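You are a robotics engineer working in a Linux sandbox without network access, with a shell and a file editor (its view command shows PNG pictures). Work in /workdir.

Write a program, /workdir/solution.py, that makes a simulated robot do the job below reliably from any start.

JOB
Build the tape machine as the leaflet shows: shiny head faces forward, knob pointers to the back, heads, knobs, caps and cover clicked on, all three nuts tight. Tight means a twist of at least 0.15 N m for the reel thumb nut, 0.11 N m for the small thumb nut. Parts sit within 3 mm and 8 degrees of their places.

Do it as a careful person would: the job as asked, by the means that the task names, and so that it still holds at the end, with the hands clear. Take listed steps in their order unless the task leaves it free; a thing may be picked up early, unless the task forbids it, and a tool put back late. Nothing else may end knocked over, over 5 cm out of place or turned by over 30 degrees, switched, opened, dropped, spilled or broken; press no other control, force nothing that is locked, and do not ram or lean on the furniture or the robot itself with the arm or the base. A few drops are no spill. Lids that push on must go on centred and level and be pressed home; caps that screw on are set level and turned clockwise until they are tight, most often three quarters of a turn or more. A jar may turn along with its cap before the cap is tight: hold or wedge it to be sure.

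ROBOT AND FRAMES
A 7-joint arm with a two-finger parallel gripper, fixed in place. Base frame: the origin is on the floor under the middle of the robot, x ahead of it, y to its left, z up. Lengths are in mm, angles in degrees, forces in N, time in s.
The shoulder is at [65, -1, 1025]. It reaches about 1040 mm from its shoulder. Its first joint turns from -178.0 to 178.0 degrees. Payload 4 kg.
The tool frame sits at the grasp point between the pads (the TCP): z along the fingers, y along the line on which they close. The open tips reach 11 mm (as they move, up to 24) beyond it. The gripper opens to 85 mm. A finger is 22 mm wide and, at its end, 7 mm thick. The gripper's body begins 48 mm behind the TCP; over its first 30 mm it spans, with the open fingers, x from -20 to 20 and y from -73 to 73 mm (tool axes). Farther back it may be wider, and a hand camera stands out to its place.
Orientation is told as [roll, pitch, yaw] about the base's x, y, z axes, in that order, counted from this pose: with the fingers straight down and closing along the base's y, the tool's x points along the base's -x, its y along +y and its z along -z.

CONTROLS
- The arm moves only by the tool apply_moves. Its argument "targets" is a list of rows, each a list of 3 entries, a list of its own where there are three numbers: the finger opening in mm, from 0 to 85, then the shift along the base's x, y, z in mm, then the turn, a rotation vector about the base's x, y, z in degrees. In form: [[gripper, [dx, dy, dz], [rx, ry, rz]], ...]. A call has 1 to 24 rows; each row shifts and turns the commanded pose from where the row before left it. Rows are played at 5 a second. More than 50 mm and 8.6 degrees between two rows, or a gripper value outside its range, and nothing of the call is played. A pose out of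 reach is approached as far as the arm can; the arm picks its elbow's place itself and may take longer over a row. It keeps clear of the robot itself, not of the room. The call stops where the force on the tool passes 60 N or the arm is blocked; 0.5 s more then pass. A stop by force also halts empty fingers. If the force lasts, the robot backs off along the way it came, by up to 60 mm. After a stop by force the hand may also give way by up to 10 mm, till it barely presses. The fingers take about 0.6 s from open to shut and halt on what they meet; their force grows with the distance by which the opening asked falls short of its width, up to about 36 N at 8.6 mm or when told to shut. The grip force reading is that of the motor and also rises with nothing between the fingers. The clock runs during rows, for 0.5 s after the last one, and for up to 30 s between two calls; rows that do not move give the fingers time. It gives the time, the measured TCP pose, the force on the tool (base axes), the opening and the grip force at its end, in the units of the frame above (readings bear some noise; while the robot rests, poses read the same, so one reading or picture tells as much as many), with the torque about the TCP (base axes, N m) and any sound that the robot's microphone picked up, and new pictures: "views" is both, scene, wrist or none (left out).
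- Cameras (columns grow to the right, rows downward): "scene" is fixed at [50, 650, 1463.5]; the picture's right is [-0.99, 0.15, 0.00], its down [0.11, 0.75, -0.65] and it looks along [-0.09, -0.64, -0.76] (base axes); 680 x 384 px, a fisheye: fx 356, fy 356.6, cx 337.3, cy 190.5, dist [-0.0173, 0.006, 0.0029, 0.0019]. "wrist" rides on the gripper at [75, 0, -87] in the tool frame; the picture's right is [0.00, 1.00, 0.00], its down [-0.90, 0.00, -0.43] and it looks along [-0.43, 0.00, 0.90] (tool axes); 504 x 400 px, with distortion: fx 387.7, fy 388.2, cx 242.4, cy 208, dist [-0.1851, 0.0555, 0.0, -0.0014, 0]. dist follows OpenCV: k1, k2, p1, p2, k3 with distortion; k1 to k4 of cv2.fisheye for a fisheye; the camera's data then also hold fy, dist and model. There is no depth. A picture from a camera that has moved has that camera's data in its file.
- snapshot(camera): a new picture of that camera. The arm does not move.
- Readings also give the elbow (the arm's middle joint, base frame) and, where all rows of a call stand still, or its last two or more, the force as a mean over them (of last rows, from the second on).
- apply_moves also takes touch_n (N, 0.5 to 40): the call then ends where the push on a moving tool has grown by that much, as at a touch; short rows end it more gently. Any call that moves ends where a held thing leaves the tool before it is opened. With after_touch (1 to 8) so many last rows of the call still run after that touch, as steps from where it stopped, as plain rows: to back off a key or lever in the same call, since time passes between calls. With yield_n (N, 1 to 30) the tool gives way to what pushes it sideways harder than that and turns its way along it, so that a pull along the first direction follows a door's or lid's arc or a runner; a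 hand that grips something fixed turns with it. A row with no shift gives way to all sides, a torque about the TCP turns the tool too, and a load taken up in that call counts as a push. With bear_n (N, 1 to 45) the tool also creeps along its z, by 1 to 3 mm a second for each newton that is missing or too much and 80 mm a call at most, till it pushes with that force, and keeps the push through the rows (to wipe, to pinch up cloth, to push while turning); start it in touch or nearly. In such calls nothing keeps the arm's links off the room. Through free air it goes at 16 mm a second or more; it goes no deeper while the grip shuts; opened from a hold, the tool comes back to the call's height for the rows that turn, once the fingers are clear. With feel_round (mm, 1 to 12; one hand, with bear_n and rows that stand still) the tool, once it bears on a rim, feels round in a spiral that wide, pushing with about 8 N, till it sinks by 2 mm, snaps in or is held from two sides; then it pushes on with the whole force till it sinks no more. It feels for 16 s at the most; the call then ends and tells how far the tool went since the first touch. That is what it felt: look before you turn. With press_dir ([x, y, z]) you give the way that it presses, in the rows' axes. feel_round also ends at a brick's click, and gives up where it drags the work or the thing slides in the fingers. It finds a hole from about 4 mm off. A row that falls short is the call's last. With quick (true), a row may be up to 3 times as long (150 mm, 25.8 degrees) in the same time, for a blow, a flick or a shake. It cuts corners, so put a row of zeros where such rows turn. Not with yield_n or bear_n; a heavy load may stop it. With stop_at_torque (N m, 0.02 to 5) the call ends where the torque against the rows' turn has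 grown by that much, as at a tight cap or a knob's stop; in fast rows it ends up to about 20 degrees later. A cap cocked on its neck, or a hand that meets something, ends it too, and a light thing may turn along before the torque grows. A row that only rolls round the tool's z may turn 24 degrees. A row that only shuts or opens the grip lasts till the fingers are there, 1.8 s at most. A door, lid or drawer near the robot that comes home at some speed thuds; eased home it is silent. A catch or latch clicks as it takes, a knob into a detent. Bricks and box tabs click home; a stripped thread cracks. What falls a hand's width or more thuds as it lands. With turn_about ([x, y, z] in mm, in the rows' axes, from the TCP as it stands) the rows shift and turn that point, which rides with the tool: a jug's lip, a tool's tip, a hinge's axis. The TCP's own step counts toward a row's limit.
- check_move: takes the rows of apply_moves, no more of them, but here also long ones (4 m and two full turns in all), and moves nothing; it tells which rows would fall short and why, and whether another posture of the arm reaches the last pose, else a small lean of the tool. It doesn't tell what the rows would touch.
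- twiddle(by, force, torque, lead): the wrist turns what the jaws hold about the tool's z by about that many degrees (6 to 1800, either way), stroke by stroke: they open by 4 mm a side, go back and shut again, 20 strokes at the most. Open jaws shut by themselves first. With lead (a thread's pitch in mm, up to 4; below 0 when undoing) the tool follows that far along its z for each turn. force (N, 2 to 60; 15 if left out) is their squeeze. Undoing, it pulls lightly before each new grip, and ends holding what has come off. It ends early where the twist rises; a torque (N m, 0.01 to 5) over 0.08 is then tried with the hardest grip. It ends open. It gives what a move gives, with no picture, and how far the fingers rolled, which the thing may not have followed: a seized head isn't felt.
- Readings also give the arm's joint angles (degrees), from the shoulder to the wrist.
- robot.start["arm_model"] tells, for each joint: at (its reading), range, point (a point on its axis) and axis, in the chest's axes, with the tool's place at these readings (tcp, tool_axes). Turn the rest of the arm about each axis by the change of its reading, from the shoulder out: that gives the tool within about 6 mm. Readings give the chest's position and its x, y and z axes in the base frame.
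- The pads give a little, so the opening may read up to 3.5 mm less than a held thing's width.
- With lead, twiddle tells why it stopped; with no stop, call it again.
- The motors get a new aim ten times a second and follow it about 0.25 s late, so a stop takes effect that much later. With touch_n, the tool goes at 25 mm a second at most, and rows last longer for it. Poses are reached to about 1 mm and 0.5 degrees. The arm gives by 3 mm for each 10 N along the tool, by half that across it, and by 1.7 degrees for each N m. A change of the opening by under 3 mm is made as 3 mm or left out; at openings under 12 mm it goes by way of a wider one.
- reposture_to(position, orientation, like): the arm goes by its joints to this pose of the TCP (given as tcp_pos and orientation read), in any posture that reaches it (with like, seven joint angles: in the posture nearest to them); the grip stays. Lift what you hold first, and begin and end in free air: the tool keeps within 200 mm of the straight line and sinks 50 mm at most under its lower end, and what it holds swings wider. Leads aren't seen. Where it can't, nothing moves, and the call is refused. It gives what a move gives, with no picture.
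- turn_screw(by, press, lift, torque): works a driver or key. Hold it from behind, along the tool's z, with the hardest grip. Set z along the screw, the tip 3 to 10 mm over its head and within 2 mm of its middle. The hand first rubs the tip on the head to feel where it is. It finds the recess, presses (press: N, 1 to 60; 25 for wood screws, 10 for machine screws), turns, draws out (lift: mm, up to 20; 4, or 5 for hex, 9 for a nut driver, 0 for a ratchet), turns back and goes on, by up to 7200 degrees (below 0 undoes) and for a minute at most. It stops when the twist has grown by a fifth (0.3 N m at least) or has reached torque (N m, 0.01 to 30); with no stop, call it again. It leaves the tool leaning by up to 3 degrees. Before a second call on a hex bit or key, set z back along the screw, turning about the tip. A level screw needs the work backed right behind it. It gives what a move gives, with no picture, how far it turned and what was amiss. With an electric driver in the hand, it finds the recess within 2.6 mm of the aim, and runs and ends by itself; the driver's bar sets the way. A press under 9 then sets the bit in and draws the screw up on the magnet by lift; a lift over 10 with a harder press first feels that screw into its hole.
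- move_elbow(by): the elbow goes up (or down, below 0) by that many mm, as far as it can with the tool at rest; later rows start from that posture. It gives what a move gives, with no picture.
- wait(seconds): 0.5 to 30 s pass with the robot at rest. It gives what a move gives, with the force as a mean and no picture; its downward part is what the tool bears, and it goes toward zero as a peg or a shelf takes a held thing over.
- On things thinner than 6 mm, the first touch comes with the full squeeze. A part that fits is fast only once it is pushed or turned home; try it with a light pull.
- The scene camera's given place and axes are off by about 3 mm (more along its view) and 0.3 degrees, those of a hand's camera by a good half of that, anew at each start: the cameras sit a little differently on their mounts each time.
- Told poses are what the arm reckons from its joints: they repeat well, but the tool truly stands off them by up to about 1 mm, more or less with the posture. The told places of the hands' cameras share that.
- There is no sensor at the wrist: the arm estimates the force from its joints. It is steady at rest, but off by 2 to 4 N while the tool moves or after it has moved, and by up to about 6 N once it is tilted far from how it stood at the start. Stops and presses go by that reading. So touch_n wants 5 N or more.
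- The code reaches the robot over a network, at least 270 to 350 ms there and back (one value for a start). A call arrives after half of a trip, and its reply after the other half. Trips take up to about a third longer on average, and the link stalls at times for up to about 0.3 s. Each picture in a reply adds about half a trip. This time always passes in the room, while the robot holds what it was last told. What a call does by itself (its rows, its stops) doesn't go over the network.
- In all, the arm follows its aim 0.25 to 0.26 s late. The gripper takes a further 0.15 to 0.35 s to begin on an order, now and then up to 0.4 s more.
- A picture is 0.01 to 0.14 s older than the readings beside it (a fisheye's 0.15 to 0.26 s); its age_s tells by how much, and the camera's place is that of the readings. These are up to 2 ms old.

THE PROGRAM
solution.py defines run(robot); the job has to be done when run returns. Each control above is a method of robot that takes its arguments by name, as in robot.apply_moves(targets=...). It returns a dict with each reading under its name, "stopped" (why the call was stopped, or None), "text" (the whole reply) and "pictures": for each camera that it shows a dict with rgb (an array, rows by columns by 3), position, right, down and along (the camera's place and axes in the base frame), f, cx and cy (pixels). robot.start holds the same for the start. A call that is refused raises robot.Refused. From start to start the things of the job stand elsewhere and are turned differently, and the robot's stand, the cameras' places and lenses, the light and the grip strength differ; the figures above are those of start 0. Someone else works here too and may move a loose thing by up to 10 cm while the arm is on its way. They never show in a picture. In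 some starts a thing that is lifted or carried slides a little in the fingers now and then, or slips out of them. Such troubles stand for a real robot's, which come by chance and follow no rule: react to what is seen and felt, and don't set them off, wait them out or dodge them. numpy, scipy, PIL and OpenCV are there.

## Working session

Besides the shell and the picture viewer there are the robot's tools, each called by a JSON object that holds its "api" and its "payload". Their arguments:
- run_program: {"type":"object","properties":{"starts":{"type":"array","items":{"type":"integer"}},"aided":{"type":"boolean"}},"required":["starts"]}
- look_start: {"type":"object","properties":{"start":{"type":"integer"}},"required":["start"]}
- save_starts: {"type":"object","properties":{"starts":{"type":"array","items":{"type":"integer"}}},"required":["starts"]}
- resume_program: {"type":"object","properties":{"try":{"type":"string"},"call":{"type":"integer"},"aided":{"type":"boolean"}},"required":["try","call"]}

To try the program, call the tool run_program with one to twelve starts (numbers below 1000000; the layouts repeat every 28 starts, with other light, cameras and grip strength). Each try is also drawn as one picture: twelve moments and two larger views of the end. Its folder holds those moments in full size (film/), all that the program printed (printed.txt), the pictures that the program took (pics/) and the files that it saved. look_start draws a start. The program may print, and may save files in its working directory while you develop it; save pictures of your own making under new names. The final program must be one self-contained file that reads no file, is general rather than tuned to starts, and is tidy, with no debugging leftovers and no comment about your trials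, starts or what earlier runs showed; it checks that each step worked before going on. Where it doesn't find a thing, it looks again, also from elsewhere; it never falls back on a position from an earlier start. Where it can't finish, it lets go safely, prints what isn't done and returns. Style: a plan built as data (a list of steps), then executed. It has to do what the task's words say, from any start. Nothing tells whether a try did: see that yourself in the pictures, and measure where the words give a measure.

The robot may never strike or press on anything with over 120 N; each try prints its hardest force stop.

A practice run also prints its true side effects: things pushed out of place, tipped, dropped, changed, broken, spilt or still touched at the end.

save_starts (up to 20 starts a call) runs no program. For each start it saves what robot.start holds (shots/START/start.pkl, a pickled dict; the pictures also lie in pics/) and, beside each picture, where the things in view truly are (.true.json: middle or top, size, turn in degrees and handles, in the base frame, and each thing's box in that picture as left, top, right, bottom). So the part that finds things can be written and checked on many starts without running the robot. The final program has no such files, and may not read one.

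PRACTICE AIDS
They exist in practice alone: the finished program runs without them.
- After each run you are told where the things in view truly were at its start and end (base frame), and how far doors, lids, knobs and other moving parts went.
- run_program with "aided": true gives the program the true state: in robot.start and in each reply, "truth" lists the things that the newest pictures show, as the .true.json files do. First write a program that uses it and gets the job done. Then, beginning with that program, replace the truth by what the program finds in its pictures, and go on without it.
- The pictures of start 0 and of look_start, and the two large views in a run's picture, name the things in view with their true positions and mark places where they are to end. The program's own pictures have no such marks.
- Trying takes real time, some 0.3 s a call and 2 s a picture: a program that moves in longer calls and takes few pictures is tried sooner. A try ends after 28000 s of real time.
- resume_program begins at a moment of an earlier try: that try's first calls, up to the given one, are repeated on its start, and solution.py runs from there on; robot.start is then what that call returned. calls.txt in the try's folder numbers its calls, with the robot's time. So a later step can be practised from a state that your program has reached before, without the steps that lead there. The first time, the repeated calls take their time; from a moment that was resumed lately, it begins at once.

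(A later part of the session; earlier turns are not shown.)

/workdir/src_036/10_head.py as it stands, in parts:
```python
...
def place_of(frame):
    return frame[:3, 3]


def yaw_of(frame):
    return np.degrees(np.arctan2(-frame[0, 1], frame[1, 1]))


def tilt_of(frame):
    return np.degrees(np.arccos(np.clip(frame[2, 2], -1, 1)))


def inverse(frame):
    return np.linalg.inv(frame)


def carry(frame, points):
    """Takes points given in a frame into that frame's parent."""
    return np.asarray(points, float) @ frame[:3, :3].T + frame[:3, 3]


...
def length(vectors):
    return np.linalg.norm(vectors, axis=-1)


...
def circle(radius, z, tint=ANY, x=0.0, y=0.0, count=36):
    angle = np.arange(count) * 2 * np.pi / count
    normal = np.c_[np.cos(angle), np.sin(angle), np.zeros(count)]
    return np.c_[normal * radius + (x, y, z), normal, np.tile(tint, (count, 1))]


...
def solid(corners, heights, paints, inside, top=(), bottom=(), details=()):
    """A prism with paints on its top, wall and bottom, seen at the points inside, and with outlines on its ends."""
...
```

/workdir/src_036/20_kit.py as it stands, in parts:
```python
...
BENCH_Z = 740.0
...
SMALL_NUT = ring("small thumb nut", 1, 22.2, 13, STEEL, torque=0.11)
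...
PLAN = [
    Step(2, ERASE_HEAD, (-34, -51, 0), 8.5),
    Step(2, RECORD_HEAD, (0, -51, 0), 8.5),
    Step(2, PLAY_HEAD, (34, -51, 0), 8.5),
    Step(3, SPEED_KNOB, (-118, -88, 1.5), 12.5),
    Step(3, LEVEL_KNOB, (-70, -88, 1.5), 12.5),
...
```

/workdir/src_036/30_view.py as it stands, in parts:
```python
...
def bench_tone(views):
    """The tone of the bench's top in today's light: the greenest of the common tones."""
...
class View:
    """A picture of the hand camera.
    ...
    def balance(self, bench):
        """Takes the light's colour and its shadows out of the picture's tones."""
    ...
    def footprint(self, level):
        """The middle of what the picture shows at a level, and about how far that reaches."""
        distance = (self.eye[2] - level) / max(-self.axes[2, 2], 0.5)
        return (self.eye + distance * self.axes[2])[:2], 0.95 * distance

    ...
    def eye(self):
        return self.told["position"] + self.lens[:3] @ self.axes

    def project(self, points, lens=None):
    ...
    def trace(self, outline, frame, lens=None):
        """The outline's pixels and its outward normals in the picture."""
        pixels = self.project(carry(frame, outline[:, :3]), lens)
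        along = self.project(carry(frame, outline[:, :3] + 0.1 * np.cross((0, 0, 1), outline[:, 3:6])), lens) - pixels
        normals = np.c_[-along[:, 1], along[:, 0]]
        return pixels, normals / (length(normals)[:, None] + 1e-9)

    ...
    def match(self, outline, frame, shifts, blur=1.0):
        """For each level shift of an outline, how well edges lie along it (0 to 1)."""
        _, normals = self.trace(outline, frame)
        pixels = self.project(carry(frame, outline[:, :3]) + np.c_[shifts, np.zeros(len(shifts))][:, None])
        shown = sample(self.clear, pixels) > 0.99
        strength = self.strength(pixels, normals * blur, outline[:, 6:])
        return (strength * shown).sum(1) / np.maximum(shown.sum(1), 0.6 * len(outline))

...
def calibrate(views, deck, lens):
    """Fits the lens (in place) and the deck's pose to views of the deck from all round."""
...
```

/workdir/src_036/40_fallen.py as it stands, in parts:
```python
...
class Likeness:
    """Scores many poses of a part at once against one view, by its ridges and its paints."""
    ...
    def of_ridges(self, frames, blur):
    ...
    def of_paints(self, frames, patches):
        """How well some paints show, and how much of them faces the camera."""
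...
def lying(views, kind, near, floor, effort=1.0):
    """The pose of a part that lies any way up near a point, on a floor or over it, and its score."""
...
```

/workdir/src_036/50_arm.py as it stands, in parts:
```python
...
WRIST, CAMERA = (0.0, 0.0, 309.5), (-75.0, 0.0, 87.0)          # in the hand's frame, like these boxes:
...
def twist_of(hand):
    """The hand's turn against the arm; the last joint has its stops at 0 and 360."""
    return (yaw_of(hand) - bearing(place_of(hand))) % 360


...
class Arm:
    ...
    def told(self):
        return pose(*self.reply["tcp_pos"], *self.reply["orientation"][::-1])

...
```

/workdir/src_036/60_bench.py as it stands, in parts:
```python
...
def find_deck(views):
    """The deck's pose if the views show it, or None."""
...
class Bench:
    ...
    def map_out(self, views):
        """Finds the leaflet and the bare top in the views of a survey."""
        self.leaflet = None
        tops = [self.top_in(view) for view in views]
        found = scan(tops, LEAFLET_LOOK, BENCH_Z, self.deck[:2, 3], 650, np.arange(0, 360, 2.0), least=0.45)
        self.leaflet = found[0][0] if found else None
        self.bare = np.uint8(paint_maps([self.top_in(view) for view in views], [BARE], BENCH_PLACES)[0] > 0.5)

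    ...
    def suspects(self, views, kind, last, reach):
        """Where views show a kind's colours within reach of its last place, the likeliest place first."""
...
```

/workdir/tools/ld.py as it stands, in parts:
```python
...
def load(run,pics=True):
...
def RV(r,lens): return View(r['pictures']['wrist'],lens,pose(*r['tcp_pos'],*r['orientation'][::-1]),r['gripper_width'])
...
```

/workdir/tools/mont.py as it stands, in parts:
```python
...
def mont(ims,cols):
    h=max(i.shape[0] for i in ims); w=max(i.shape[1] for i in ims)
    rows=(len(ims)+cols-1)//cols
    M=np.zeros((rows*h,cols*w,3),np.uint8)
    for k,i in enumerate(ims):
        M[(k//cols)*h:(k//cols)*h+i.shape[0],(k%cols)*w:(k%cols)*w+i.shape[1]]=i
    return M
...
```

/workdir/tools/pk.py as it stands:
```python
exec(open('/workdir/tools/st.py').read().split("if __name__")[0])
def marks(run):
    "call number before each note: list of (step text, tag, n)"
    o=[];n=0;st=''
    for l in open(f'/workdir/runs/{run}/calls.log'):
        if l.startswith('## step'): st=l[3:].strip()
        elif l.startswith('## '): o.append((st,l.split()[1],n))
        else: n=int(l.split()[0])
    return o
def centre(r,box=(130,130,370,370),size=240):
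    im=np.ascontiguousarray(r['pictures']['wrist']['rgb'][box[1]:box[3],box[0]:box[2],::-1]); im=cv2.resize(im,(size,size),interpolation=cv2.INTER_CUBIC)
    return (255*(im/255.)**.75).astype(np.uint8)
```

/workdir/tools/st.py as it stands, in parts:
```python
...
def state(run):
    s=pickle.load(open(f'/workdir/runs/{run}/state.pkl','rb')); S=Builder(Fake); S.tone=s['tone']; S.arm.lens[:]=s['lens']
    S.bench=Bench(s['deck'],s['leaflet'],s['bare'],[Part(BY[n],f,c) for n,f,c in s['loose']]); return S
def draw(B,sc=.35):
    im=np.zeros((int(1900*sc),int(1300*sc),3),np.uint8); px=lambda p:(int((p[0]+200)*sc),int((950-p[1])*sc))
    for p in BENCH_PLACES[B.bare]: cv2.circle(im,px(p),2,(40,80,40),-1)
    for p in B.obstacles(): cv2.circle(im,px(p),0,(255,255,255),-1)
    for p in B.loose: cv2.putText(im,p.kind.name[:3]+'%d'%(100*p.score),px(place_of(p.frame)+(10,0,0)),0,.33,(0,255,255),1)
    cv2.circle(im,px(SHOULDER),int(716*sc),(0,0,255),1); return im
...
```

```bash
cd /workdir && cat > tools/pv.py <<'EOF'
# views rebuilt from the pictures of any run (no replies needed)
exec(open('/workdir/tools/st.py').read().split("def draw")[0])
import json
def pics(run): return sorted(int(os.path.basename(f)[:3]) for f in glob.glob(f'/workdir/runs/{run}/pics/*_wrist.png'))
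def PV(run,n,lens,opening=85.):
    p=json.load(open(f'/workdir/runs/{run}/pics/{n:03d}_wrist.json')); p['rgb']=cv2.imread(f'/workdir/runs/{run}/pics/{n:03d}_wrist.png')[...,::-1]
    for k in('position','right','down','along'): p[k]=np.array(p[k])
    C=np.array([p['right'],p['down'],p['along']]).T; c=np.array([[0,1,0],[.9025,0,.4308],[.4308,0,-.9025]]).T
    u,_,v=np.linalg.svd(C@c.T); h=np.eye(4); h[:3,:3]=u@v; h[:3,3]=p['position']-h[:3,:3]@np.array(CAMERA)
    return View(p,lens,h,opening)
def cut(v,c,half,size=150):
    u=v.project(np.array([c],float))[0]; h=half*390/length(v.eye-c); s=size/2/h; M=np.array([[s,0,size/2-s*u[0]],[0,s,size/2-s*u[1]]])
    im=cv2.warpAffine(np.ascontiguousarray(v.told['rgb'][...,::-1]),M,(size,size),flags=cv2.INTER_CUBIC)
    return (255*(im/255.)**.7).astype(np.uint8),M
def overlay(v,k,f,c,size=200):
    im,M=cut(v,c,k.radius*1.2+10,size); R=k.solid.ridges; e=carry(inverse(f),v.eye)-R[:,:3]; a,b=(e*R[:,6:9]).sum(1)>0,(e*R[:,9:12]).sum(1)>0
    for p in v.project(carry(f,R[(a!=b)|(a&b&(R[:,5]==0)),:3]))@M[:,:2].T+M[:,2]: cv2.circle(im,tuple((p*16).astype(int).tolist()),14,(255,0,255),-1,cv2.LINE_AA,4)
    return im
def parts_of(views,k,f):
    o=[]
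    for v in views:
        L=Likeness(v,k.solid); F=f[None]; sk,w=L.of_paints(F,L.skin)
        o.append((L.of_ridges(F,1.0)[0],(sk/(w+1e-3))[0],.3*L.of_paints(F,L.details)[0][0]))
    return np.array(o)
EOF
cat > /tmp/a.py <<'EOF'
exec(open('/workdir/tools/pv.py').read())
run='036_start7033'; lens=np.zeros(10); N=pics(run); print(N[:20])
for n in N[:19]:
    v=PV(run,n,lens); print(n,v.eye,round(twist_of(v.hand)))
EOF
python3 /tmp/a.py; cat tools/sp.py tools/sd.py; ls -la dev/*.pkl
```

```text
[0, 4, 6, 7, 9, 10, 11, 13, 14, 16, 17, 19, 21, 22, 24, 25, 30, 31, 33, 37]
0 [ 277.6 -293.6 1111.5] 45
4 [ 294.8 -203.7 1161.2] 25
6 [ 196.2 -258.7 1184. ] 23
7 [ 318.8 -137.5 1182.9] 23
9 [ 350.5   29.3 1183.7] 23
10 [ 284.8  188.3 1183.2] 23
11 [ 481.5  468.5 1191.9] 180
13 [ 644.8  235.6 1192. ] 180
14 [ 688.6  -44.2 1191.6] 180
16 [ 606.5 -314.4 1193.1] 180
17 [ 412.5 -522.2 1192.3] 180
19 [ 482.1  -70.5 1033.5] 125
21 [ 340.4 -120.1 1069.2] 57
22 [ 404.2 -111.1 1034.9] 89
24 [ 592.8  -40.8 1026. ] 180
25 [429.6  37.8 980. ] 248
30 [ 355.6   76.6 1069. ] 303
31 [625.2 166.2 912.6] 263
33 [699.4  90.1 914.4] 170
exec(open('/workdir/tools/sd.py').read())
import time
def overlay(v,k,f,c,size=140):
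    im,M=cut(v,c,k.radius*1.2+10,size); R=k.solid.ridges; e=carry(inverse(f),v.eye)-R[:,:3]; a,b=(e*R[:,6:9]).sum(1)>0,(e*R[:,9:12]).sum(1)>0
    for p in v.project(carry(f,R[(a!=b)|(a&b&(R[:,5]==0)),:3]))@M[:,:2].T+M[:,2]: cv2.circle(im,tuple((p*16).astype(int).tolist()),12,(255,0,255),-1,cv2.LINE_AA,4)
    return im
def trial(j):
    e=D[j]; t=e['truth']; k=BY[t['name']]; c=np.array(t['centre']); V=[v for v in vws(e) if v.shows(c[None]).all()]
    if len(V)<2: return None
    t0=time.process_time(); f,s=lying(V,k,c+np.random.default_rng(j).normal(0,2+k.radius/10,3),DECK_Z if c[2]>795 else BENCH_Z)
    dt=tilt_of(f)-t['tilt']; flip=abs(180-tilt_of(f)-t['tilt'])
    if k.either_way and flip<abs(dt): dt=flip
    d=length(carry(f,k.centre)-c); bad=d>2.5+k.radius/40 or abs(dt)>12
    ims=[overlay(v,k,f,c) for v in V[:2]]; cv2.putText(ims[0],f"{j} {k.name[:6]} {t['tilt']}>{tilt_of(f):.0f}",(2,11),0,.4,(0,255,255),1); cv2.putText(ims[1],f"d{d:.1f} s{s:.2f}",(2,11),0,.4,(0,255,255),1)
    return j,bad,d,dt,s,time.process_time()-t0,ims
if __name__=='__main__':
    from multiprocessing import Pool
    cv2.setNumThreads(0); D=strays() if not os.environ.get('DATA') else pickle.load(open(os.environ['DATA'],'rb')); base=dict(TUNE)
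    for setting in sys.argv[1:] or ['']:
        TUNE.update(base)
        for a in filter(None,setting.split(',')): x,y=a.split('='); TUNE[x]=float(y)
        with Pool(2) as P: o=[x for x in P.map(trial,range(len(D)),1) if x]
        g=[x for x in o if not x[1]]
        print(setting,len(o),'bad',len(o)-len(g),[x[0] for x in o if x[1]],'d',np.mean([x[2] for x in g]).round(2),'dt',np.std([x[3] for x in g]).round(1),'score',np.percentile([x[4] for x in g],[0,10,50,100]),'cpu',np.mean([x[5] for x in o]).round(1),flush=True)
    if len(o)>len(g): cv2.imwrite('/workdir/v/a.png',mont([i for x in o if x[1] for i in x[6]],10))
exec(open('/workdir/tools/pk.py').read())
def strays(): return [e for e in pickle.load(open('/workdir/dev/stray.pkl','rb')) if e['truth']['centre'][2]>700]
def vws(e): return [RV({**r,'pictures':{'wrist':{**r['pictures']['wrist'],'rgb':cv2.imdecode(r['pictures']['wrist']['rgb'],1)}}},e['lens']).balance(e['tone']) for r in e['V']]
def cut(v,c,half,size=150):
    u=v.project(np.array([c],float))[0]; h=half*390/length(v.eye-c); s=size/2/h; M=np.array([[s,0,size/2-s*u[0]],[0,s,size/2-s*u[1]]])
    im=cv2.warpAffine(np.ascontiguousarray(v.told['rgb'][...,::-1]),M,(size,size),flags=cv2.INTER_CUBIC); return (255*(im/255.)**.7).astype(np.uint8),M
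-rw-r--r-- 1 agent agent     2687 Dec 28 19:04 dev/cal008.pkl
-rw-r--r-- 1 agent agent 10897046 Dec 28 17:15 dev/cal11.pkl
-rw-r--r-- 1 agent agent     4034 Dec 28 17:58 dev/state.pkl
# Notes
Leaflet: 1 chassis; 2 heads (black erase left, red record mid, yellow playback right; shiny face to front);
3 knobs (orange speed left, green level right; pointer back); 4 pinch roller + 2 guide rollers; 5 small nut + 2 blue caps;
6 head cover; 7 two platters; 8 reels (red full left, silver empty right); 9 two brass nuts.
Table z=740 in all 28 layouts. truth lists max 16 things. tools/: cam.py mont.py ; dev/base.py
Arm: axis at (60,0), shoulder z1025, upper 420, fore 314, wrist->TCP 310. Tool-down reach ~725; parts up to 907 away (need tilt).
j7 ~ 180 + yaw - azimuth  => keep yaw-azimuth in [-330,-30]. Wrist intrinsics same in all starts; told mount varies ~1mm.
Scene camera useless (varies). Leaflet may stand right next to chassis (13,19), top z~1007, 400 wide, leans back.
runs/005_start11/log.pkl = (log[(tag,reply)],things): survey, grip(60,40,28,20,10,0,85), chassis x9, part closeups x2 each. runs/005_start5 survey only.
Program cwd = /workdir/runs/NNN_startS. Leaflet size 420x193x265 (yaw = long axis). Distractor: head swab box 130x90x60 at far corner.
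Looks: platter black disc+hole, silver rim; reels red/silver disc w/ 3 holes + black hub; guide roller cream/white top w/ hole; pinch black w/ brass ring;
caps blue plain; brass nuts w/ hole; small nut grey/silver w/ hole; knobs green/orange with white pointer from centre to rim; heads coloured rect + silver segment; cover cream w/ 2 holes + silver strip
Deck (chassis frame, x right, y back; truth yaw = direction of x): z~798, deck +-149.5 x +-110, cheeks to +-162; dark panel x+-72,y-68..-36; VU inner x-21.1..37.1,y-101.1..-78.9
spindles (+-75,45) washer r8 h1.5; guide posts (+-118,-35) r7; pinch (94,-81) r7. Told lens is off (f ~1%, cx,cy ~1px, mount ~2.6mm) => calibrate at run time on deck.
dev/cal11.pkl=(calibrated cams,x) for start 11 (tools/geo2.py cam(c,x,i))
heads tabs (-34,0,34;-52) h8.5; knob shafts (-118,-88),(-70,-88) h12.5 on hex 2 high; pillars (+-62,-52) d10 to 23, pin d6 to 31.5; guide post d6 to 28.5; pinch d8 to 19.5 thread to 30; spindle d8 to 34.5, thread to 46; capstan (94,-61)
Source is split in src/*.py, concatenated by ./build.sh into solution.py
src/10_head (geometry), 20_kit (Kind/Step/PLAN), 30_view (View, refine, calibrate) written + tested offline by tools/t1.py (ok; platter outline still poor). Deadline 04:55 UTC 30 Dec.
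```

```bash
cd /workdir && cat > /tmp/a.py <<'EOF'
exec(open('/workdir/tools/pv.py').read())
run='036_start7033'; lens=np.zeros(10)
S=[PV(run,n,lens) for n in (6,7,9,10,11,13,14,16,17)]; tone=bench_tone(S); S=[v.balance(tone) for v in S]
deck=find_deck(S[:3]); B=Bench(deck); B.map_out(S)
V=[PV(run,n,lens) for n in (7,19,21,22,24,25,30)]
B.deck=calibrate(V,deck,lens); B.map_out(S); print(lens,place_of(B.deck),tone,place_of(B.leaflet),yaw_of(B.leaflet))
pickle.dump((lens,tone,B.deck,B.leaflet,B.bare),open('/workdir/dev/s7033.pkl','wb'))
B.built=PLAN[:8]; k=SMALL_NUT; ims=[]
def do(ns,near,eff=2):
    V=[PV(run,n,lens).balance(tone) for n in ns]
    if near is None: near=B.suspects(V,k,np.r_[V[0].footprint(750)[0],740],60)[0]
    f,s=lying(V,k,np.array(near,float),BENCH_Z,eff); c=carry(f,k.centre); print(ns,near,c,round(tilt_of(f)),round(s,2),'\n',parts_of(V,k,f).T)
    ims.extend([overlay(v,k,f,c) for v in V]+[np.zeros((200,200,3),np.uint8)]*(4-len(V))); return c
do((263,264,266,267),None,.4); do((268,269,270,271),None); do((286,287,289,290),None,.4); do((291,292,293,294),None)
do((334,336),None); do((346,347,349),None); do((360,362),None)
cv2.imwrite('/workdir/v/a.png',mont(ims,8))
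EOF
python3 /tmp/a.py
```

```text
[-0.27 -0.16  4.57  0.09 -0.02  0.06  0.06 -0.22 -1.17 -0.01] [453.09 -28.68 798.21] [-0.09 -0.29  4.37] [738.09  66.32 740.  ] -82.0
(263, 264, 266, 267) [ 341.16 -433.48  748.5 ] [ 340.4  -438.67  746.88] 178 1.45 
 [[1.23 1.18 0.54 0.63]
 [0.45 0.44 0.41 0.42]
 [0.13 0.13 0.13 0.12]]
(268, 269, 270, 271) [ 341.4  -432.24  748.5 ] [ 340.87 -438.27  746.68] 179 1.4 
 [[0.56 0.46 1.37 1.36]
 [0.37 0.39 0.31 0.39]
 [0.1  0.07 0.11 0.11]]
(286, 287, 289, 290) [ 336.06 -435.39  748.5 ] [ 336.37 -439.31  752.58] 104 0.53 
 [[ 0.28  0.46 -0.13  0.3 ]
 [ 0.44  0.45  0.13  0.08]
 [ 0.    0.    0.05  0.08]]
(291, 292, 293, 294) [ 334.23 -438.11  748.5 ] [ 337.53 -437.93  751.7 ] 91 0.57 
 [[ 0.39  0.16  0.67  0.59]
 [ 0.11  0.22 -0.04  0.  ]
 [ 0.08  0.03  0.06  0.05]]
(334, 336) [711.43 229.43 748.5 ] [715.47 203.48 751.22] 70 0.91 
 [[0.46 0.36]
 [0.5  0.5 ]
 [0.   0.  ]]
(346, 347, 349) [736.89 275.4  748.5 ] [737.47 276.94 751.4 ] 71 0.7 
 [[-0.02  0.31  0.27]
 [ 0.49  0.49  0.46]
 [ 0.    0.    0.11]]
(360, 362) [708.89 253.42 748.5 ] [713.47 260.85 751.36] 104 0.8 
 [[0.28 0.34]
 [0.5  0.5 ]
 [0.   0.  ]]
```

View /workdir/v/a.png

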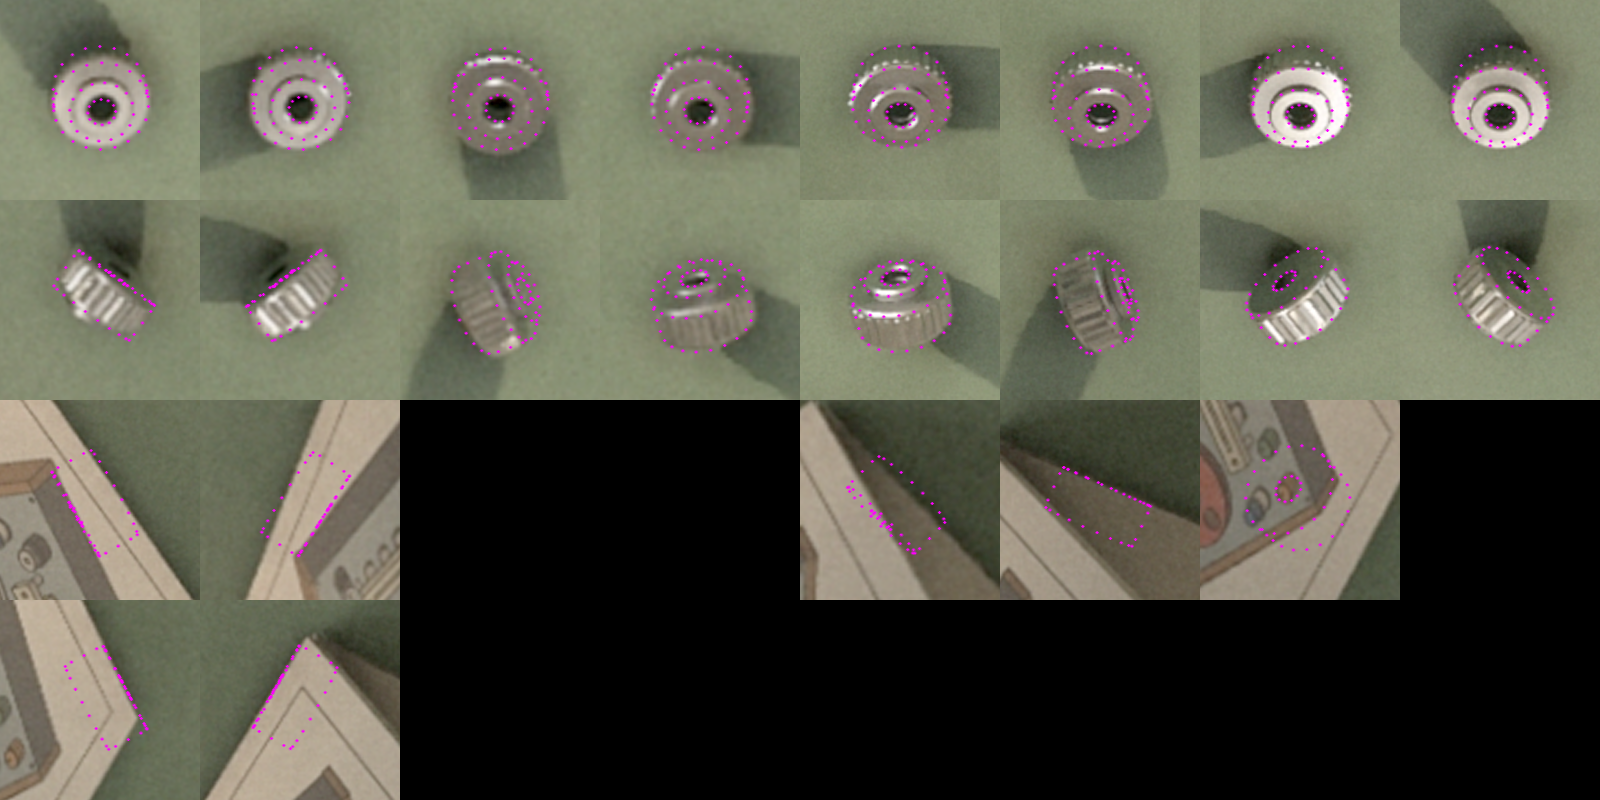

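```bash
cd /workdir && for r in 024 026 027 028 029 035; do echo $r $(cat runs/${r}_*/calls.log | grep -c '## examined'); done; cat runs/0{26,27,28,29,35}_*/calls.log | grep '## examined' | awk '{print}' | python3 -c "
import sys,re,numpy as np
for l in sys.stdin:
    m=re.match(r'## examined \[([^\]]*)\] (\S+) (\S+)(?: TRUE \[([^\]]*)\] (\S+))?',l)
    d=np.linalg.norm(np.array(m.group(4).split(),float)) if m.group(4) else -1
    print(f'{float(m.group(3)):.2f}/{d:.0f}',end=' ')
" | fold -w 200; grep -n 'guesses\|examined\|TROUBLE\|step' runs/035_start504061/calls.log | cut -c1-160 | head -40
```

```text
024 345
026 261
027 228
028 181
029 154
035 112
0.88/1 0.89/1 0.97/1 1.07/1 0.51/194 0.30/227 0.47/343 0.52/275 0.44/343 0.43/272 1.21/1 1.84/1 1.65/1 1.40/-1 0.59/-1 0.00/-1 0.00/-1 0.46/-1 0.64/-1 0.00/-1 0.58/-1 0.04/-1 0.00/-1 1.52/-1 0.87/1 0.
89/1 0.98/1 1.03/2 1.23/0 1.82/1 1.67/1 1.44/2 0.73/1 0.70/1 0.72/1 0.77/1 0.72/1 0.75/1 0.65/1 0.60/1 0.76/2 0.76/1 0.96/1 1.78/1 1.66/1 1.52/-1 1.21/1 1.56/1 1.32/1 -0.13/986 -0.19/858 -0.21/872 -0.
21/998 0.07/983 -0.15/977 -0.03/997 -0.10/983 -0.00/981 -0.11/1019 -0.25/876 0.07/1027 -0.14/855 0.05/986 -0.08/986 -0.24/1002 -0.11/984 -0.23/996 -0.21/988 0.05/1028 0.01/998 -0.02/981 1.37/0 1.32/1 
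1.55/1 1.05/1 1.05/1 1.43/1 0.84/1 -0.01/440 0.86/1 1.67/1 1.60/1 1.68/1 1.15/2 1.34/1 1.38/1 1.65/1 1.53/-1 0.01/-1 0.62/-1 0.00/-1 0.00/-1 0.00/-1 1.65/-1 1.14/1 1.42/1 0.79/1 0.81/1 0.00/226 0.00/1
81 0.80/1 1.68/1 1.17/2 1.09/1 1.67/1 0.68/0 0.96/0 1.67/1 0.81/1 -0.29/196 -0.00/201 0.63/1 -0.16/199 -0.33/311 0.79/1 -0.14/158 -0.15/210 0.40/1 0.76/403 0.77/403 0.59/1 0.72/1 -0.17/283 -0.06/339 0
.75/1 0.78/1 -0.18/238 0.79/1 0.81/403 -0.15/227 -0.14/192 0.60/1 -0.20/193 0.52/1 -0.08/179 0.74/1 0.78/1 -0.18/226 0.79/1 -0.14/289 -0.12/228 0.77/1 0.82/403 0.77/403 -0.18/283 -0.08/228 0.77/1 0.63
/1 -0.16/264 -0.25/180 -0.14/223 0.82/403 0.79/403 0.53/1 0.84/403 -0.17/287 0.65/1 0.78/1 -0.11/178 0.75/1 -0.14/181 -0.00/207 0.68/1 -0.27/139 0.54/1 -0.08/281 1.08/1 1.70/1 0.90/0 1.15/1 1.53/1 1.6
4/2 1.18/1 1.42/-1 1.15/1 -0.26/188 -0.24/217 -0.32/208 0.48/2 0.44/162 0.00/411 0.48/2 0.13/121 0.45/536 0.66/1 0.39/146 0.44/148 0.51/2 0.13/444 0.05/155 0.18/183 0.44/160 1.24/1 0.70/2 0.62/1 0.64/
1 0.66/1 0.58/1 -0.07/319 0.59/1 0.73/2 0.70/2 0.69/2 0.73/2 0.64/1 0.53/1 0.47/1 -0.06/448 0.95/2 0.00/-1 0.73/-1 0.00/-1 0.70/-1 1.73/-1 0.87/1 0.89/1 0.87/2 0.90/1 0.87/1 0.91/1 1.15/1 1.50/1 0.71/
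2 0.72/2 0.70/2 1.67/1 1.65/2 -0.57/58 1.50/1 1.44/-1 1.59/-1 1.95/1 0.62/2 0.65/1 0.75/2 1.46/2 1.22/2 1.24/1 1.64/1 1.64/2 1.13/2 1.71/1 1.83/1 1.26/1 1.35/0 1.01/0 1.06/0 1.39/1 0.84/2 0.86/1 0.79/
2 1.66/-1 1.68/-1 1.45/1 1.46/1 1.57/1 0.72/1 0.72/1 0.73/1 1.66/1 1.51/1 1.30/1 0.41/1 0.46/1 0.45/1 0.77/1 0.75/1 1.32/-1 -0.09/-1 -0.06/120 0.10/159 0.73/-1 0.50/-1 0.38/3 -0.10/-1 0.38/3 -0.04/-1 
0.85/-1 -0.01/-1 0.69/-1 0.76/-1 0.63/1 0.00/-1 -0.01/-1 0.01/-1 0.00/-1 0.75/-1 0.59/1 0.18/-1 0.70/-1 0.17/-1 0.12/-1 -0.05/-1 0.00/-1 -0.07/-1 0.64/-1 0.20/-1 0.60/1 0.00/-1 0.16/342 -0.05/-1 0.61/
1 0.21/-1 0.57/-1 0.00/-1 0.00/-1 1.60/1 1.17/1 1.20/0 1.15/1 0.94/1 1.19/1 0.31/187 0.72/1 -0.18/202 0.13/354 0.09/269 0.21/301 0.00/379 0.00/224 0.35/180 1.65/1 -0.15/-1 -0.15/-1 -0.16/-1 -0.14/-1 -
0.21/-1 -0.14/64 -0.18/204 -0.13/-1 -0.12/197 -0.06/83 1.64/-1 1.45/-1 1.34/1 1.36/0 0.93/1 1.20/0 1.25/1 1.18/1 1.22/1 1.22/1 1.11/0 1.52/0 0.79/1 -0.22/213 -0.14/246 -0.21/215 0.00/529 0.00/564 -0.1
5/320 1.03/1 1.04/1 1.59/1 1.43/-1 1.65/-1 1.69/-1 1.67/-1 1.66/-1 1.68/-1 1.68/-1 1.67/-1 1.69/-1 1.69/-1 1.70/-1 1.66/-1 1.80/-1 1.45/1 1.61/1 1.40/0 1.19/1 1.22/2 0.00/239 0.10/158 0.73/2 0.51/417 
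0.48/420 0.52/2 -0.28/368 0.22/140 -0.25/207 0.93/1 1.41/2 1.02/2 1.43/2 1.58/1 1.46/1 1.39/1 1.51/-1 1.09/2 1.79/-1 1.47/1 1.18/1 1.33/1 1.54/1 1.54/1 1.37/1 1.35/1 1.48/1 1.39/2 1.06/1 0.14/170 -0.0
7/224 0.15/200 0.63/3 0.00/91 -0.01/145 0.48/176 0.98/2 0.46/159 -0.07/167 0.47/180 0.50/155 0.94/2 -0.02/181 -0.07/140 0.47/142 0.49/141 -0.66/67 0.46/127 -0.04/269 0.00/102 0.93/2 1.65/2 1.10/1 1.41
/2 1.50/2 1.49/1 1.64/2 1.28/2 1.41/2 1.13/1 1.53/3 1.00/2 1.16/2 1.52/-1 1.71/-1 1.70/-1 1.70/-1 1.71/-1 1.72/-1 1.74/-1 1.67/2 1.27/2 1.69/2 1.54/1 1.61/1 0.80/1 0.00/116 0.44/356 0.77/1 -0.07/343 0
.80/1 0.22/198 0.41/371 0.95/1 1.03/0 -0.62/75 -0.16/184 0.47/588 0.40/583 -0.09/381 1.28/1 1.45/1 1.35/1 1.47/1 1.36/1 1.59/1 1.49/1 1.55/1 1.39/1 1.33/-1 1.32/2 1.31/1 1.11/1 1.53/1 0.63/64 0.09/254
 0.01/218 1.25/1 0.95/1 1.37/1 1.13/1 1.40/1 1.66/-1 1.36/-1 1.74/-1 1.27/1 1.62/2 1.38/1 1.36/0 1.09/1 1.32/0 1.56/1 1.57/-1 1.47/1 1.31/-1 -0.04/92 0.64/1 0.75/1 0.68/155 0.84/1 -0.01/66 0.00/209 1.
44/1 1.16/1 -0.27/277 -0.04/192 0.29/184 0.41/1 -0.24/91 0.39/2 0.37/649 0.39/121 0.12/197 0.38/4 0.41/143 0.42/133 0.44/2 0.40/122 0.39/3 -0.00/280 0.11/300 1.24/1 0.99/1 1.14/1 1.37/1 1.12/1 1.53/1 
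1.19/-1 1.44/-1 1.34/-1 1.49/-1 0.99/2 1.80/2 1.43/2 1.67/-1 1.30/-1 0.90/1 0.89/1 0.91/1 1.13/0 1.47/-1 1.47/1 1.34/1 0.89/1 0.38/231 0.00/153 -0.58/576 0.41/220 -0.60/578 0.93/1 0.42/200 1.30/1 0.91
/0 1.40/1 1.11/2 0.56/1 -0.26/209 -0.21/370 -0.17/305 0.57/1 -0.16/306 -0.10/398 0.99/1 1.29/1 1.14/2 1.77/1 1.61/1 1.55/-1 1.64/0 1.63/1 0.97/1 1.36/1 1.18/1 1.13/1 1.50/1 1.49/1 1.17/1 1.24/1 0.90/0
 -0.22/244 0.46/1 0.61/1 0.66/1 0.82/1 -0.35/226 0.77/1 -0.26/244 -0.21/237 0.60/1 0.40/1 0.93/1 0.94/0 0.77/0 0.85/0 0.85/0 -0.11/237 -0.08/242 0.99/1 0.75/1 0.50/1 0.50/1 -0.23/336 -0.05/254 0.87/0 
0.76/1 0.90/0 0.55/1 0.88/1 0.63/1 1.00/1 1.04/0 0.87/1 -0.27/231 0.88/1 -0.07/339 0.78/1 0.78/1 -0.24/245 0.76/1 -0.31/231 0.62/0 0.80/1 0.77/0 0.23/171 0.00/194 0.00/194 1.06/2 0.89/2 1.11/2 1.54/3 
1.44/1 1.49/2 1.47/1 1.55/2 1.39/2 1.20/2 1.43/2 1.39/1 1.22/2 1.13/2 1.24/1 1.25/1 1.13/1 1.21/1 1.41/2 1.34/2 1.32/2 1.33/1 1.58/1 1.46/1 1.59/1 1.23/1 0.89/1 0.90/0 1.26/2 1.72/1 1.83/1 1.19/1 1.32
/1 0.82/1 0.83/1 0.83/1 1.11/1 1.23/1 1.33/1 1.39/1 1.35/1 1.58/2 1.32/0 1.49/0 1.20/1 1.38/0 1.56/1 1.81/1 1.66/1 1.41/0 1.56/1 1.63/1 1.47/1 1.27/1 0.78/1 0.83/1 0.88/1 0.83/1 0.82/1 0.85/1 0.67/1 0
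.57/1 0.68/0 1.65/1 1.55/1 1.55/1 1.55/1 1.61/-1 1.51/-1 1.51/-1 1.15/1 1.12/1 1.65/1 1.40/1 1.37/1 1.48/1 1.32/1 1.09/2 1.81/1 1.77/1 1.43/1 -0.18/-1 0.01/-1 -0.15/-1 0.00/-1 -0.04/-1 0.00/-1 0.00/-1
 0.56/-1 0.58/-1 0.51/-1 0.50/-1 0.15/-1 0.38/-1 0.00/-1 0.50/-1 -0.13/-1 -0.05/-1 -0.19/-1 0.10/-1 0.00/-1 0.37/-1 0.40/-1 0.40/-1 0.00/-1 -0.17/-1 0.11/-1 0.00/-1 0.11/-1 0.42/-1 1.02/-1 0.81/-1 0.8
5/-1 0.94/-1 0.41/-1 0.18/-1 0.39/-1 0.20/-1 0.05/-1 0.00/-1 0.00/-1 0.14/-1 0.17/-1 0.40/-1 0.00/-1 0.34/-1 0.00/-1 0.00/-1 0.32/-1 1.01/-1 0.75/-1 0.34/-1 0.14/-1 0.00/-1 0.00/-1 0.47/-1 1.40/2 1.59
/2 1.09/1 1.47/2 1.15/2 1.27/2 1.03/2 1.15/1 1.38/2 1.33/1 1.43/1 1.14/1 1.05/2 1.03/2 1.13/2 1.53/-1 1.71/-1 1.71/-1 1.71/-1 1.69/-1 1.71/-1 1.71/-1 1.71/-1 1.69/-1 1.71/-1 1.72/-1 1.72/-1 1.73/-1 1.
70/-1 1.73/-1 0.64/1 0.02/114 0.55/188 0.66/2 0.00/427 0.39/373 0.49/4 0.37/435 0.43/453 0.90/1 0.18/270 0.41/288 0.97/1 1.11/1 0.92/2 1.35/2 1.33/1 1.28/1 0.00/2 -0.00/44 1.47/1 0.76/1 -0.22/-1 1.18/
2 0.79/1 0.95/1 1.21/2 0.72/2 1.18/1 1.12/1 1.51/2 0.72/2 1.05/2 0.54/2 0.62/1 0.65/1 0.94/1 1.49/1 1.08/2 1.78/1 1.50/-1 1.08/2 1.55/1 1.73/1 1.65/1 1.29/2 1.26/2 1.23/1 1.44/2 -0.26/191 0.08/188 1.0
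0/1 1.43/-1 1.02/1 1.50/1 1.76/1 1.74/1 0.00/14 0.27/171 1.31/1 1.42/1 1.28/1 0.72/-1 0.67/-1 0.66/-1 0.00/-1 1.67/-1 1.83/0 1.13/2 0.88/1 0.85/1 0.85/-1 0.93/2 1.17/1 1.67/1 1.49/1 1.25/0 1.51/1 0.66
/1 0.68/1 0.71/1 1.61/1 0.71/1 0.67/1 0.77/0 1.61/1 -0.12/150 0.16/191 -0.24/184 -0.31/285 0.74/1 0.45/63 0.67/1 -0.10/242 0.46/91 1.36/1 1.49/-1 1.61/-1 1.72/-1 1.27/1 1.52/0 1.59/0 1.52/0 1.61/1 1.5
0/-1 1.43/-1 1.67/-1 0.92/1 1.19/1 1.77/1 1.34/1 0.71/1 0.75/1 1.51/1 1.62/1 1.59/1 0.45/0 0.37/0 0.55/0 0.40/0 0.50/0 0.80/1 0.75/1 1.04/1 1.28/1 1.73/-1 2.01/2 0.85/1 0.86/1 0.27/130 0.84/1 0.12/243
 0.00/225 1.77/1 1.22/1 0.94/2 1.34/1 1.25/2 1.31/0 1.56/0 1.27/1 1.46/2 23:## step 2, erase head
74:## step 2, record head
88:## TROUBLE the record head has shifted in the fingers
101:## guesses [([351.0, 208.0, 750.0], np.float64(1.46)), ([562.0, 305.0, 753.0], np.float64(0.58)), ([529.0, 327.0, 760.0], np.float64(0.58))]
106:## examined [351.49 208.17 750.58] 0.6 1.51 TRUE [ 1.5  0.8 -0.6] 0
139:## step 2, playback head
173:## step 3, speed knob
215:## step 3, level knob
228:## TROUBLE DROPPED
233:## guesses [([581.0, -136.0, 750.0], np.float64(1.13))]
238:## examined [ 581.11 -135.72  749.94] 176.86 0.72 TRUE [ 1.9 -0.3 -0.9] 180
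243:## guesses [([581.0, -136.0, 750.0], np.float64(1.06))]
248:## examined [ 581.66 -136.15  749.76] 177.94 1.05 TRUE [ 1.3  0.2 -0.8] 180
260:## TROUBLE the part slipped out of the fingers
267:## guesses [([566.0, -275.0, 752.0], np.float64(0.61))]
272:## examined [ 565.   -274.89  750.8 ] 90.87 0.54 TRUE [ 1.  -1.1  0.2] 90
277:## guesses [([567.0, -274.0, 752.0], np.float64(0.42))]
282:## examined [ 565.07 -275.41  751.28] 89.95 0.62 TRUE [ 0.9 -0.6 -0.3] 90
293:## guesses [([567.0, -275.0, 753.0], np.float64(0.47))]
298:## examined [ 565.1  -275.52  750.79] 90.96 0.65 TRUE [ 0.9 -0.5  0.2] 90
316:## TROUBLE the level knob does not stand on the bench
323:## guesses [([559.0, -272.0, 749.0], np.float64(1.19))]
328:## examined [ 559.24 -272.61  749.25] 1.39 0.94 TRUE [ 0.8  0.6 -0.3] 0
366:## step 4, left guide roller
375:## TROUBLE it is not the guide roller
389:## TROUBLE DROPPED
396:## guesses [([378.0, 72.0, 808.0], np.float64(1.77)), ([548.0, -53.0, 811.0], np.float64(0.73)), ([521.0, -24.0, 847.0], np.float64(0.63))]
401:## examined [378.87  72.55 807.65] 2.29 1.49 TRUE [ 1.1 -0.5 -0.6] 180
438:## step 4, right guide roller
450:## TROUBLE DROPPED
457:## guesses [([442.0, -168.0, 811.0], np.float64(1.29)), ([543.0, -15.0, 812.0], np.float64(0.78)), ([544.0, -59.0, 812.0], np.float64(0.26))]
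462:## examined [ 441.82 -168.64  810.79] 88.29 1.08 TRUE [ 1.2 -0.4 -1.8] 90
477:## TROUBLE the guide roller does not stand on the bench
484:## guesses [([478.0, -277.0, 750.0], np.float64(1.95)), ([557.0, -168.0, 810.0], np.float64(0.85)), ([588.0, -348.0, 756.0], np.float64(0.5))]
489:## examined [ 478.1  -277.69  749.81] 2.23 1.78 TRUE [ 0.9 -0.3 -0.8] 0
516:## step 4, rubber pinch roller
558:## step 5, small thumb nut
571:## TROUBLE DROPPED
576:## guesses [([388.0, -204.0, 748.0], np.float64(1.61)), ([387.0, 6.0, 810.0], np.float64(0.73)), ([353.0, -60.0, 809.0], np.float64(0.34))]
581:## examined [ 388.2  -204.58  747.75] 4.53 1.5
```

```bash
cd /workdir && cat > tools/ex.py <<'EOF'
# builds dev/exam.pkl: every close look of trace() in the dev runs
exec(open('/workdir/tools/st.py').read().split("def draw")[0])
import re
out=[]
for f in sorted(glob.glob('/workdir/runs/0[23][0-9]_*/calls.log')):
    run=f.split('/')[3]
    if int(run[:3]) not in (26,27,28,29,35) or not os.path.exists(f'/workdir/runs/{run}/state.pkl'): continue
    txt=open(f).read()
    if '## examined' not in txt: continue
    R=load(run,False); st=pickle.load(open(f'/workdir/runs/{run}/state.pkl','rb')); n=0; P=[]; T=[]; tr=0; last=None; wide=[]
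    for l in txt.split('\n'):
        if l.startswith('## step'): i=[k for k,s in enumerate(PLAN) if str(s)==l[3:].strip()][0]; P=[]; T=[]
        elif l.startswith('## TROUBLE'): P=[]; T=[]; tr+=1; last=np.array(R[n][3]['tcp_pos']); why=l[11:]
        elif l.startswith('## guesses'): P=[]
        elif l.startswith('## examined'):
            m=re.match(r'## examined \[([^\]]*)\] (\S+) (\S+)',l); c=np.array(m.group(1).split(),float); k=PLAN[i].kind
            near=[t for t in T if t['name']==k.name and length(np.array(t['centre'])-c)<5]
            out.append(dict(run=run,n=n,trace=tr,why=why,step=i,centre=c,tilt=float(m.group(2)),score=float(m.group(3)),last=last,truth=near[-1] if near else None,
                            listed=any(t['name']==k.name for t in T),others={(t['name'],tuple(t['centre'])) for t in T},
                            V=[{a:R[p][3][a] for a in('tcp_pos','orientation','gripper_width','pictures')} for p in P],lens=st['lens'],tone=st['tone'],deck=st['deck'],leaflet=st['leaflet'])); P=[]
        elif l and l[0]!='#':
            n=int(l.split()[0])
            if ' PIC' in l: P.append(n); T+=R[n][3].get('truth') or []
pickle.dump(out,open('/workdir/dev/exam.pkl','wb')); print(len(out),sum(e['truth'] is not None for e in out))
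EOF
python3 tools/ex.py; ls -la dev/exam.pkl
cat > tools/exl.py <<'EOF'
exec(open('/workdir/tools/pv.py').read())
E=pickle.load(open('/workdir/dev/exam.pkl','rb'))
def vws(e): return [RV({**r,'pictures':{'wrist':{**r['pictures']['wrist'],'rgb':cv2.imdecode(r['pictures']['wrist']['rgb'],1)}}},e['lens']).balance(e['tone']) for r in e['V']]
def tag(im,*t):
    for i,x in enumerate(t): cv2.putText(im,x,(2,11+12*i),0,.38,(0,255,255),1)
    return im
EOF
cat > /tmp/a.py <<'EOF'
exec(open('/workdir/tools/exl.py').read())
F=[(j,e) for j,e in enumerate(E) if e['truth'] is None and .3<e['score']<1.3 and e['V']]
print(len(F)); ims=[]
for j,e in F:
    k=PLAN[e['step']].kind; v=vws({**e,'V':e['V'][-1:]})[0]; ims.append(tag(cut(v,e['centre'],k.radius*1.2+18,130)[0],f"{j} {k.name[:11]}",f"{e['score']} n{len(e['V'])}"))
cv2.imwrite('/workdir/v/a.png',mont(ims,13))
EOF
python3 /tmp/a.py
```

```text
936 550
-rw-r--r-- 1 agent agent 255595515 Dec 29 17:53 dev/exam.pkl
84
```

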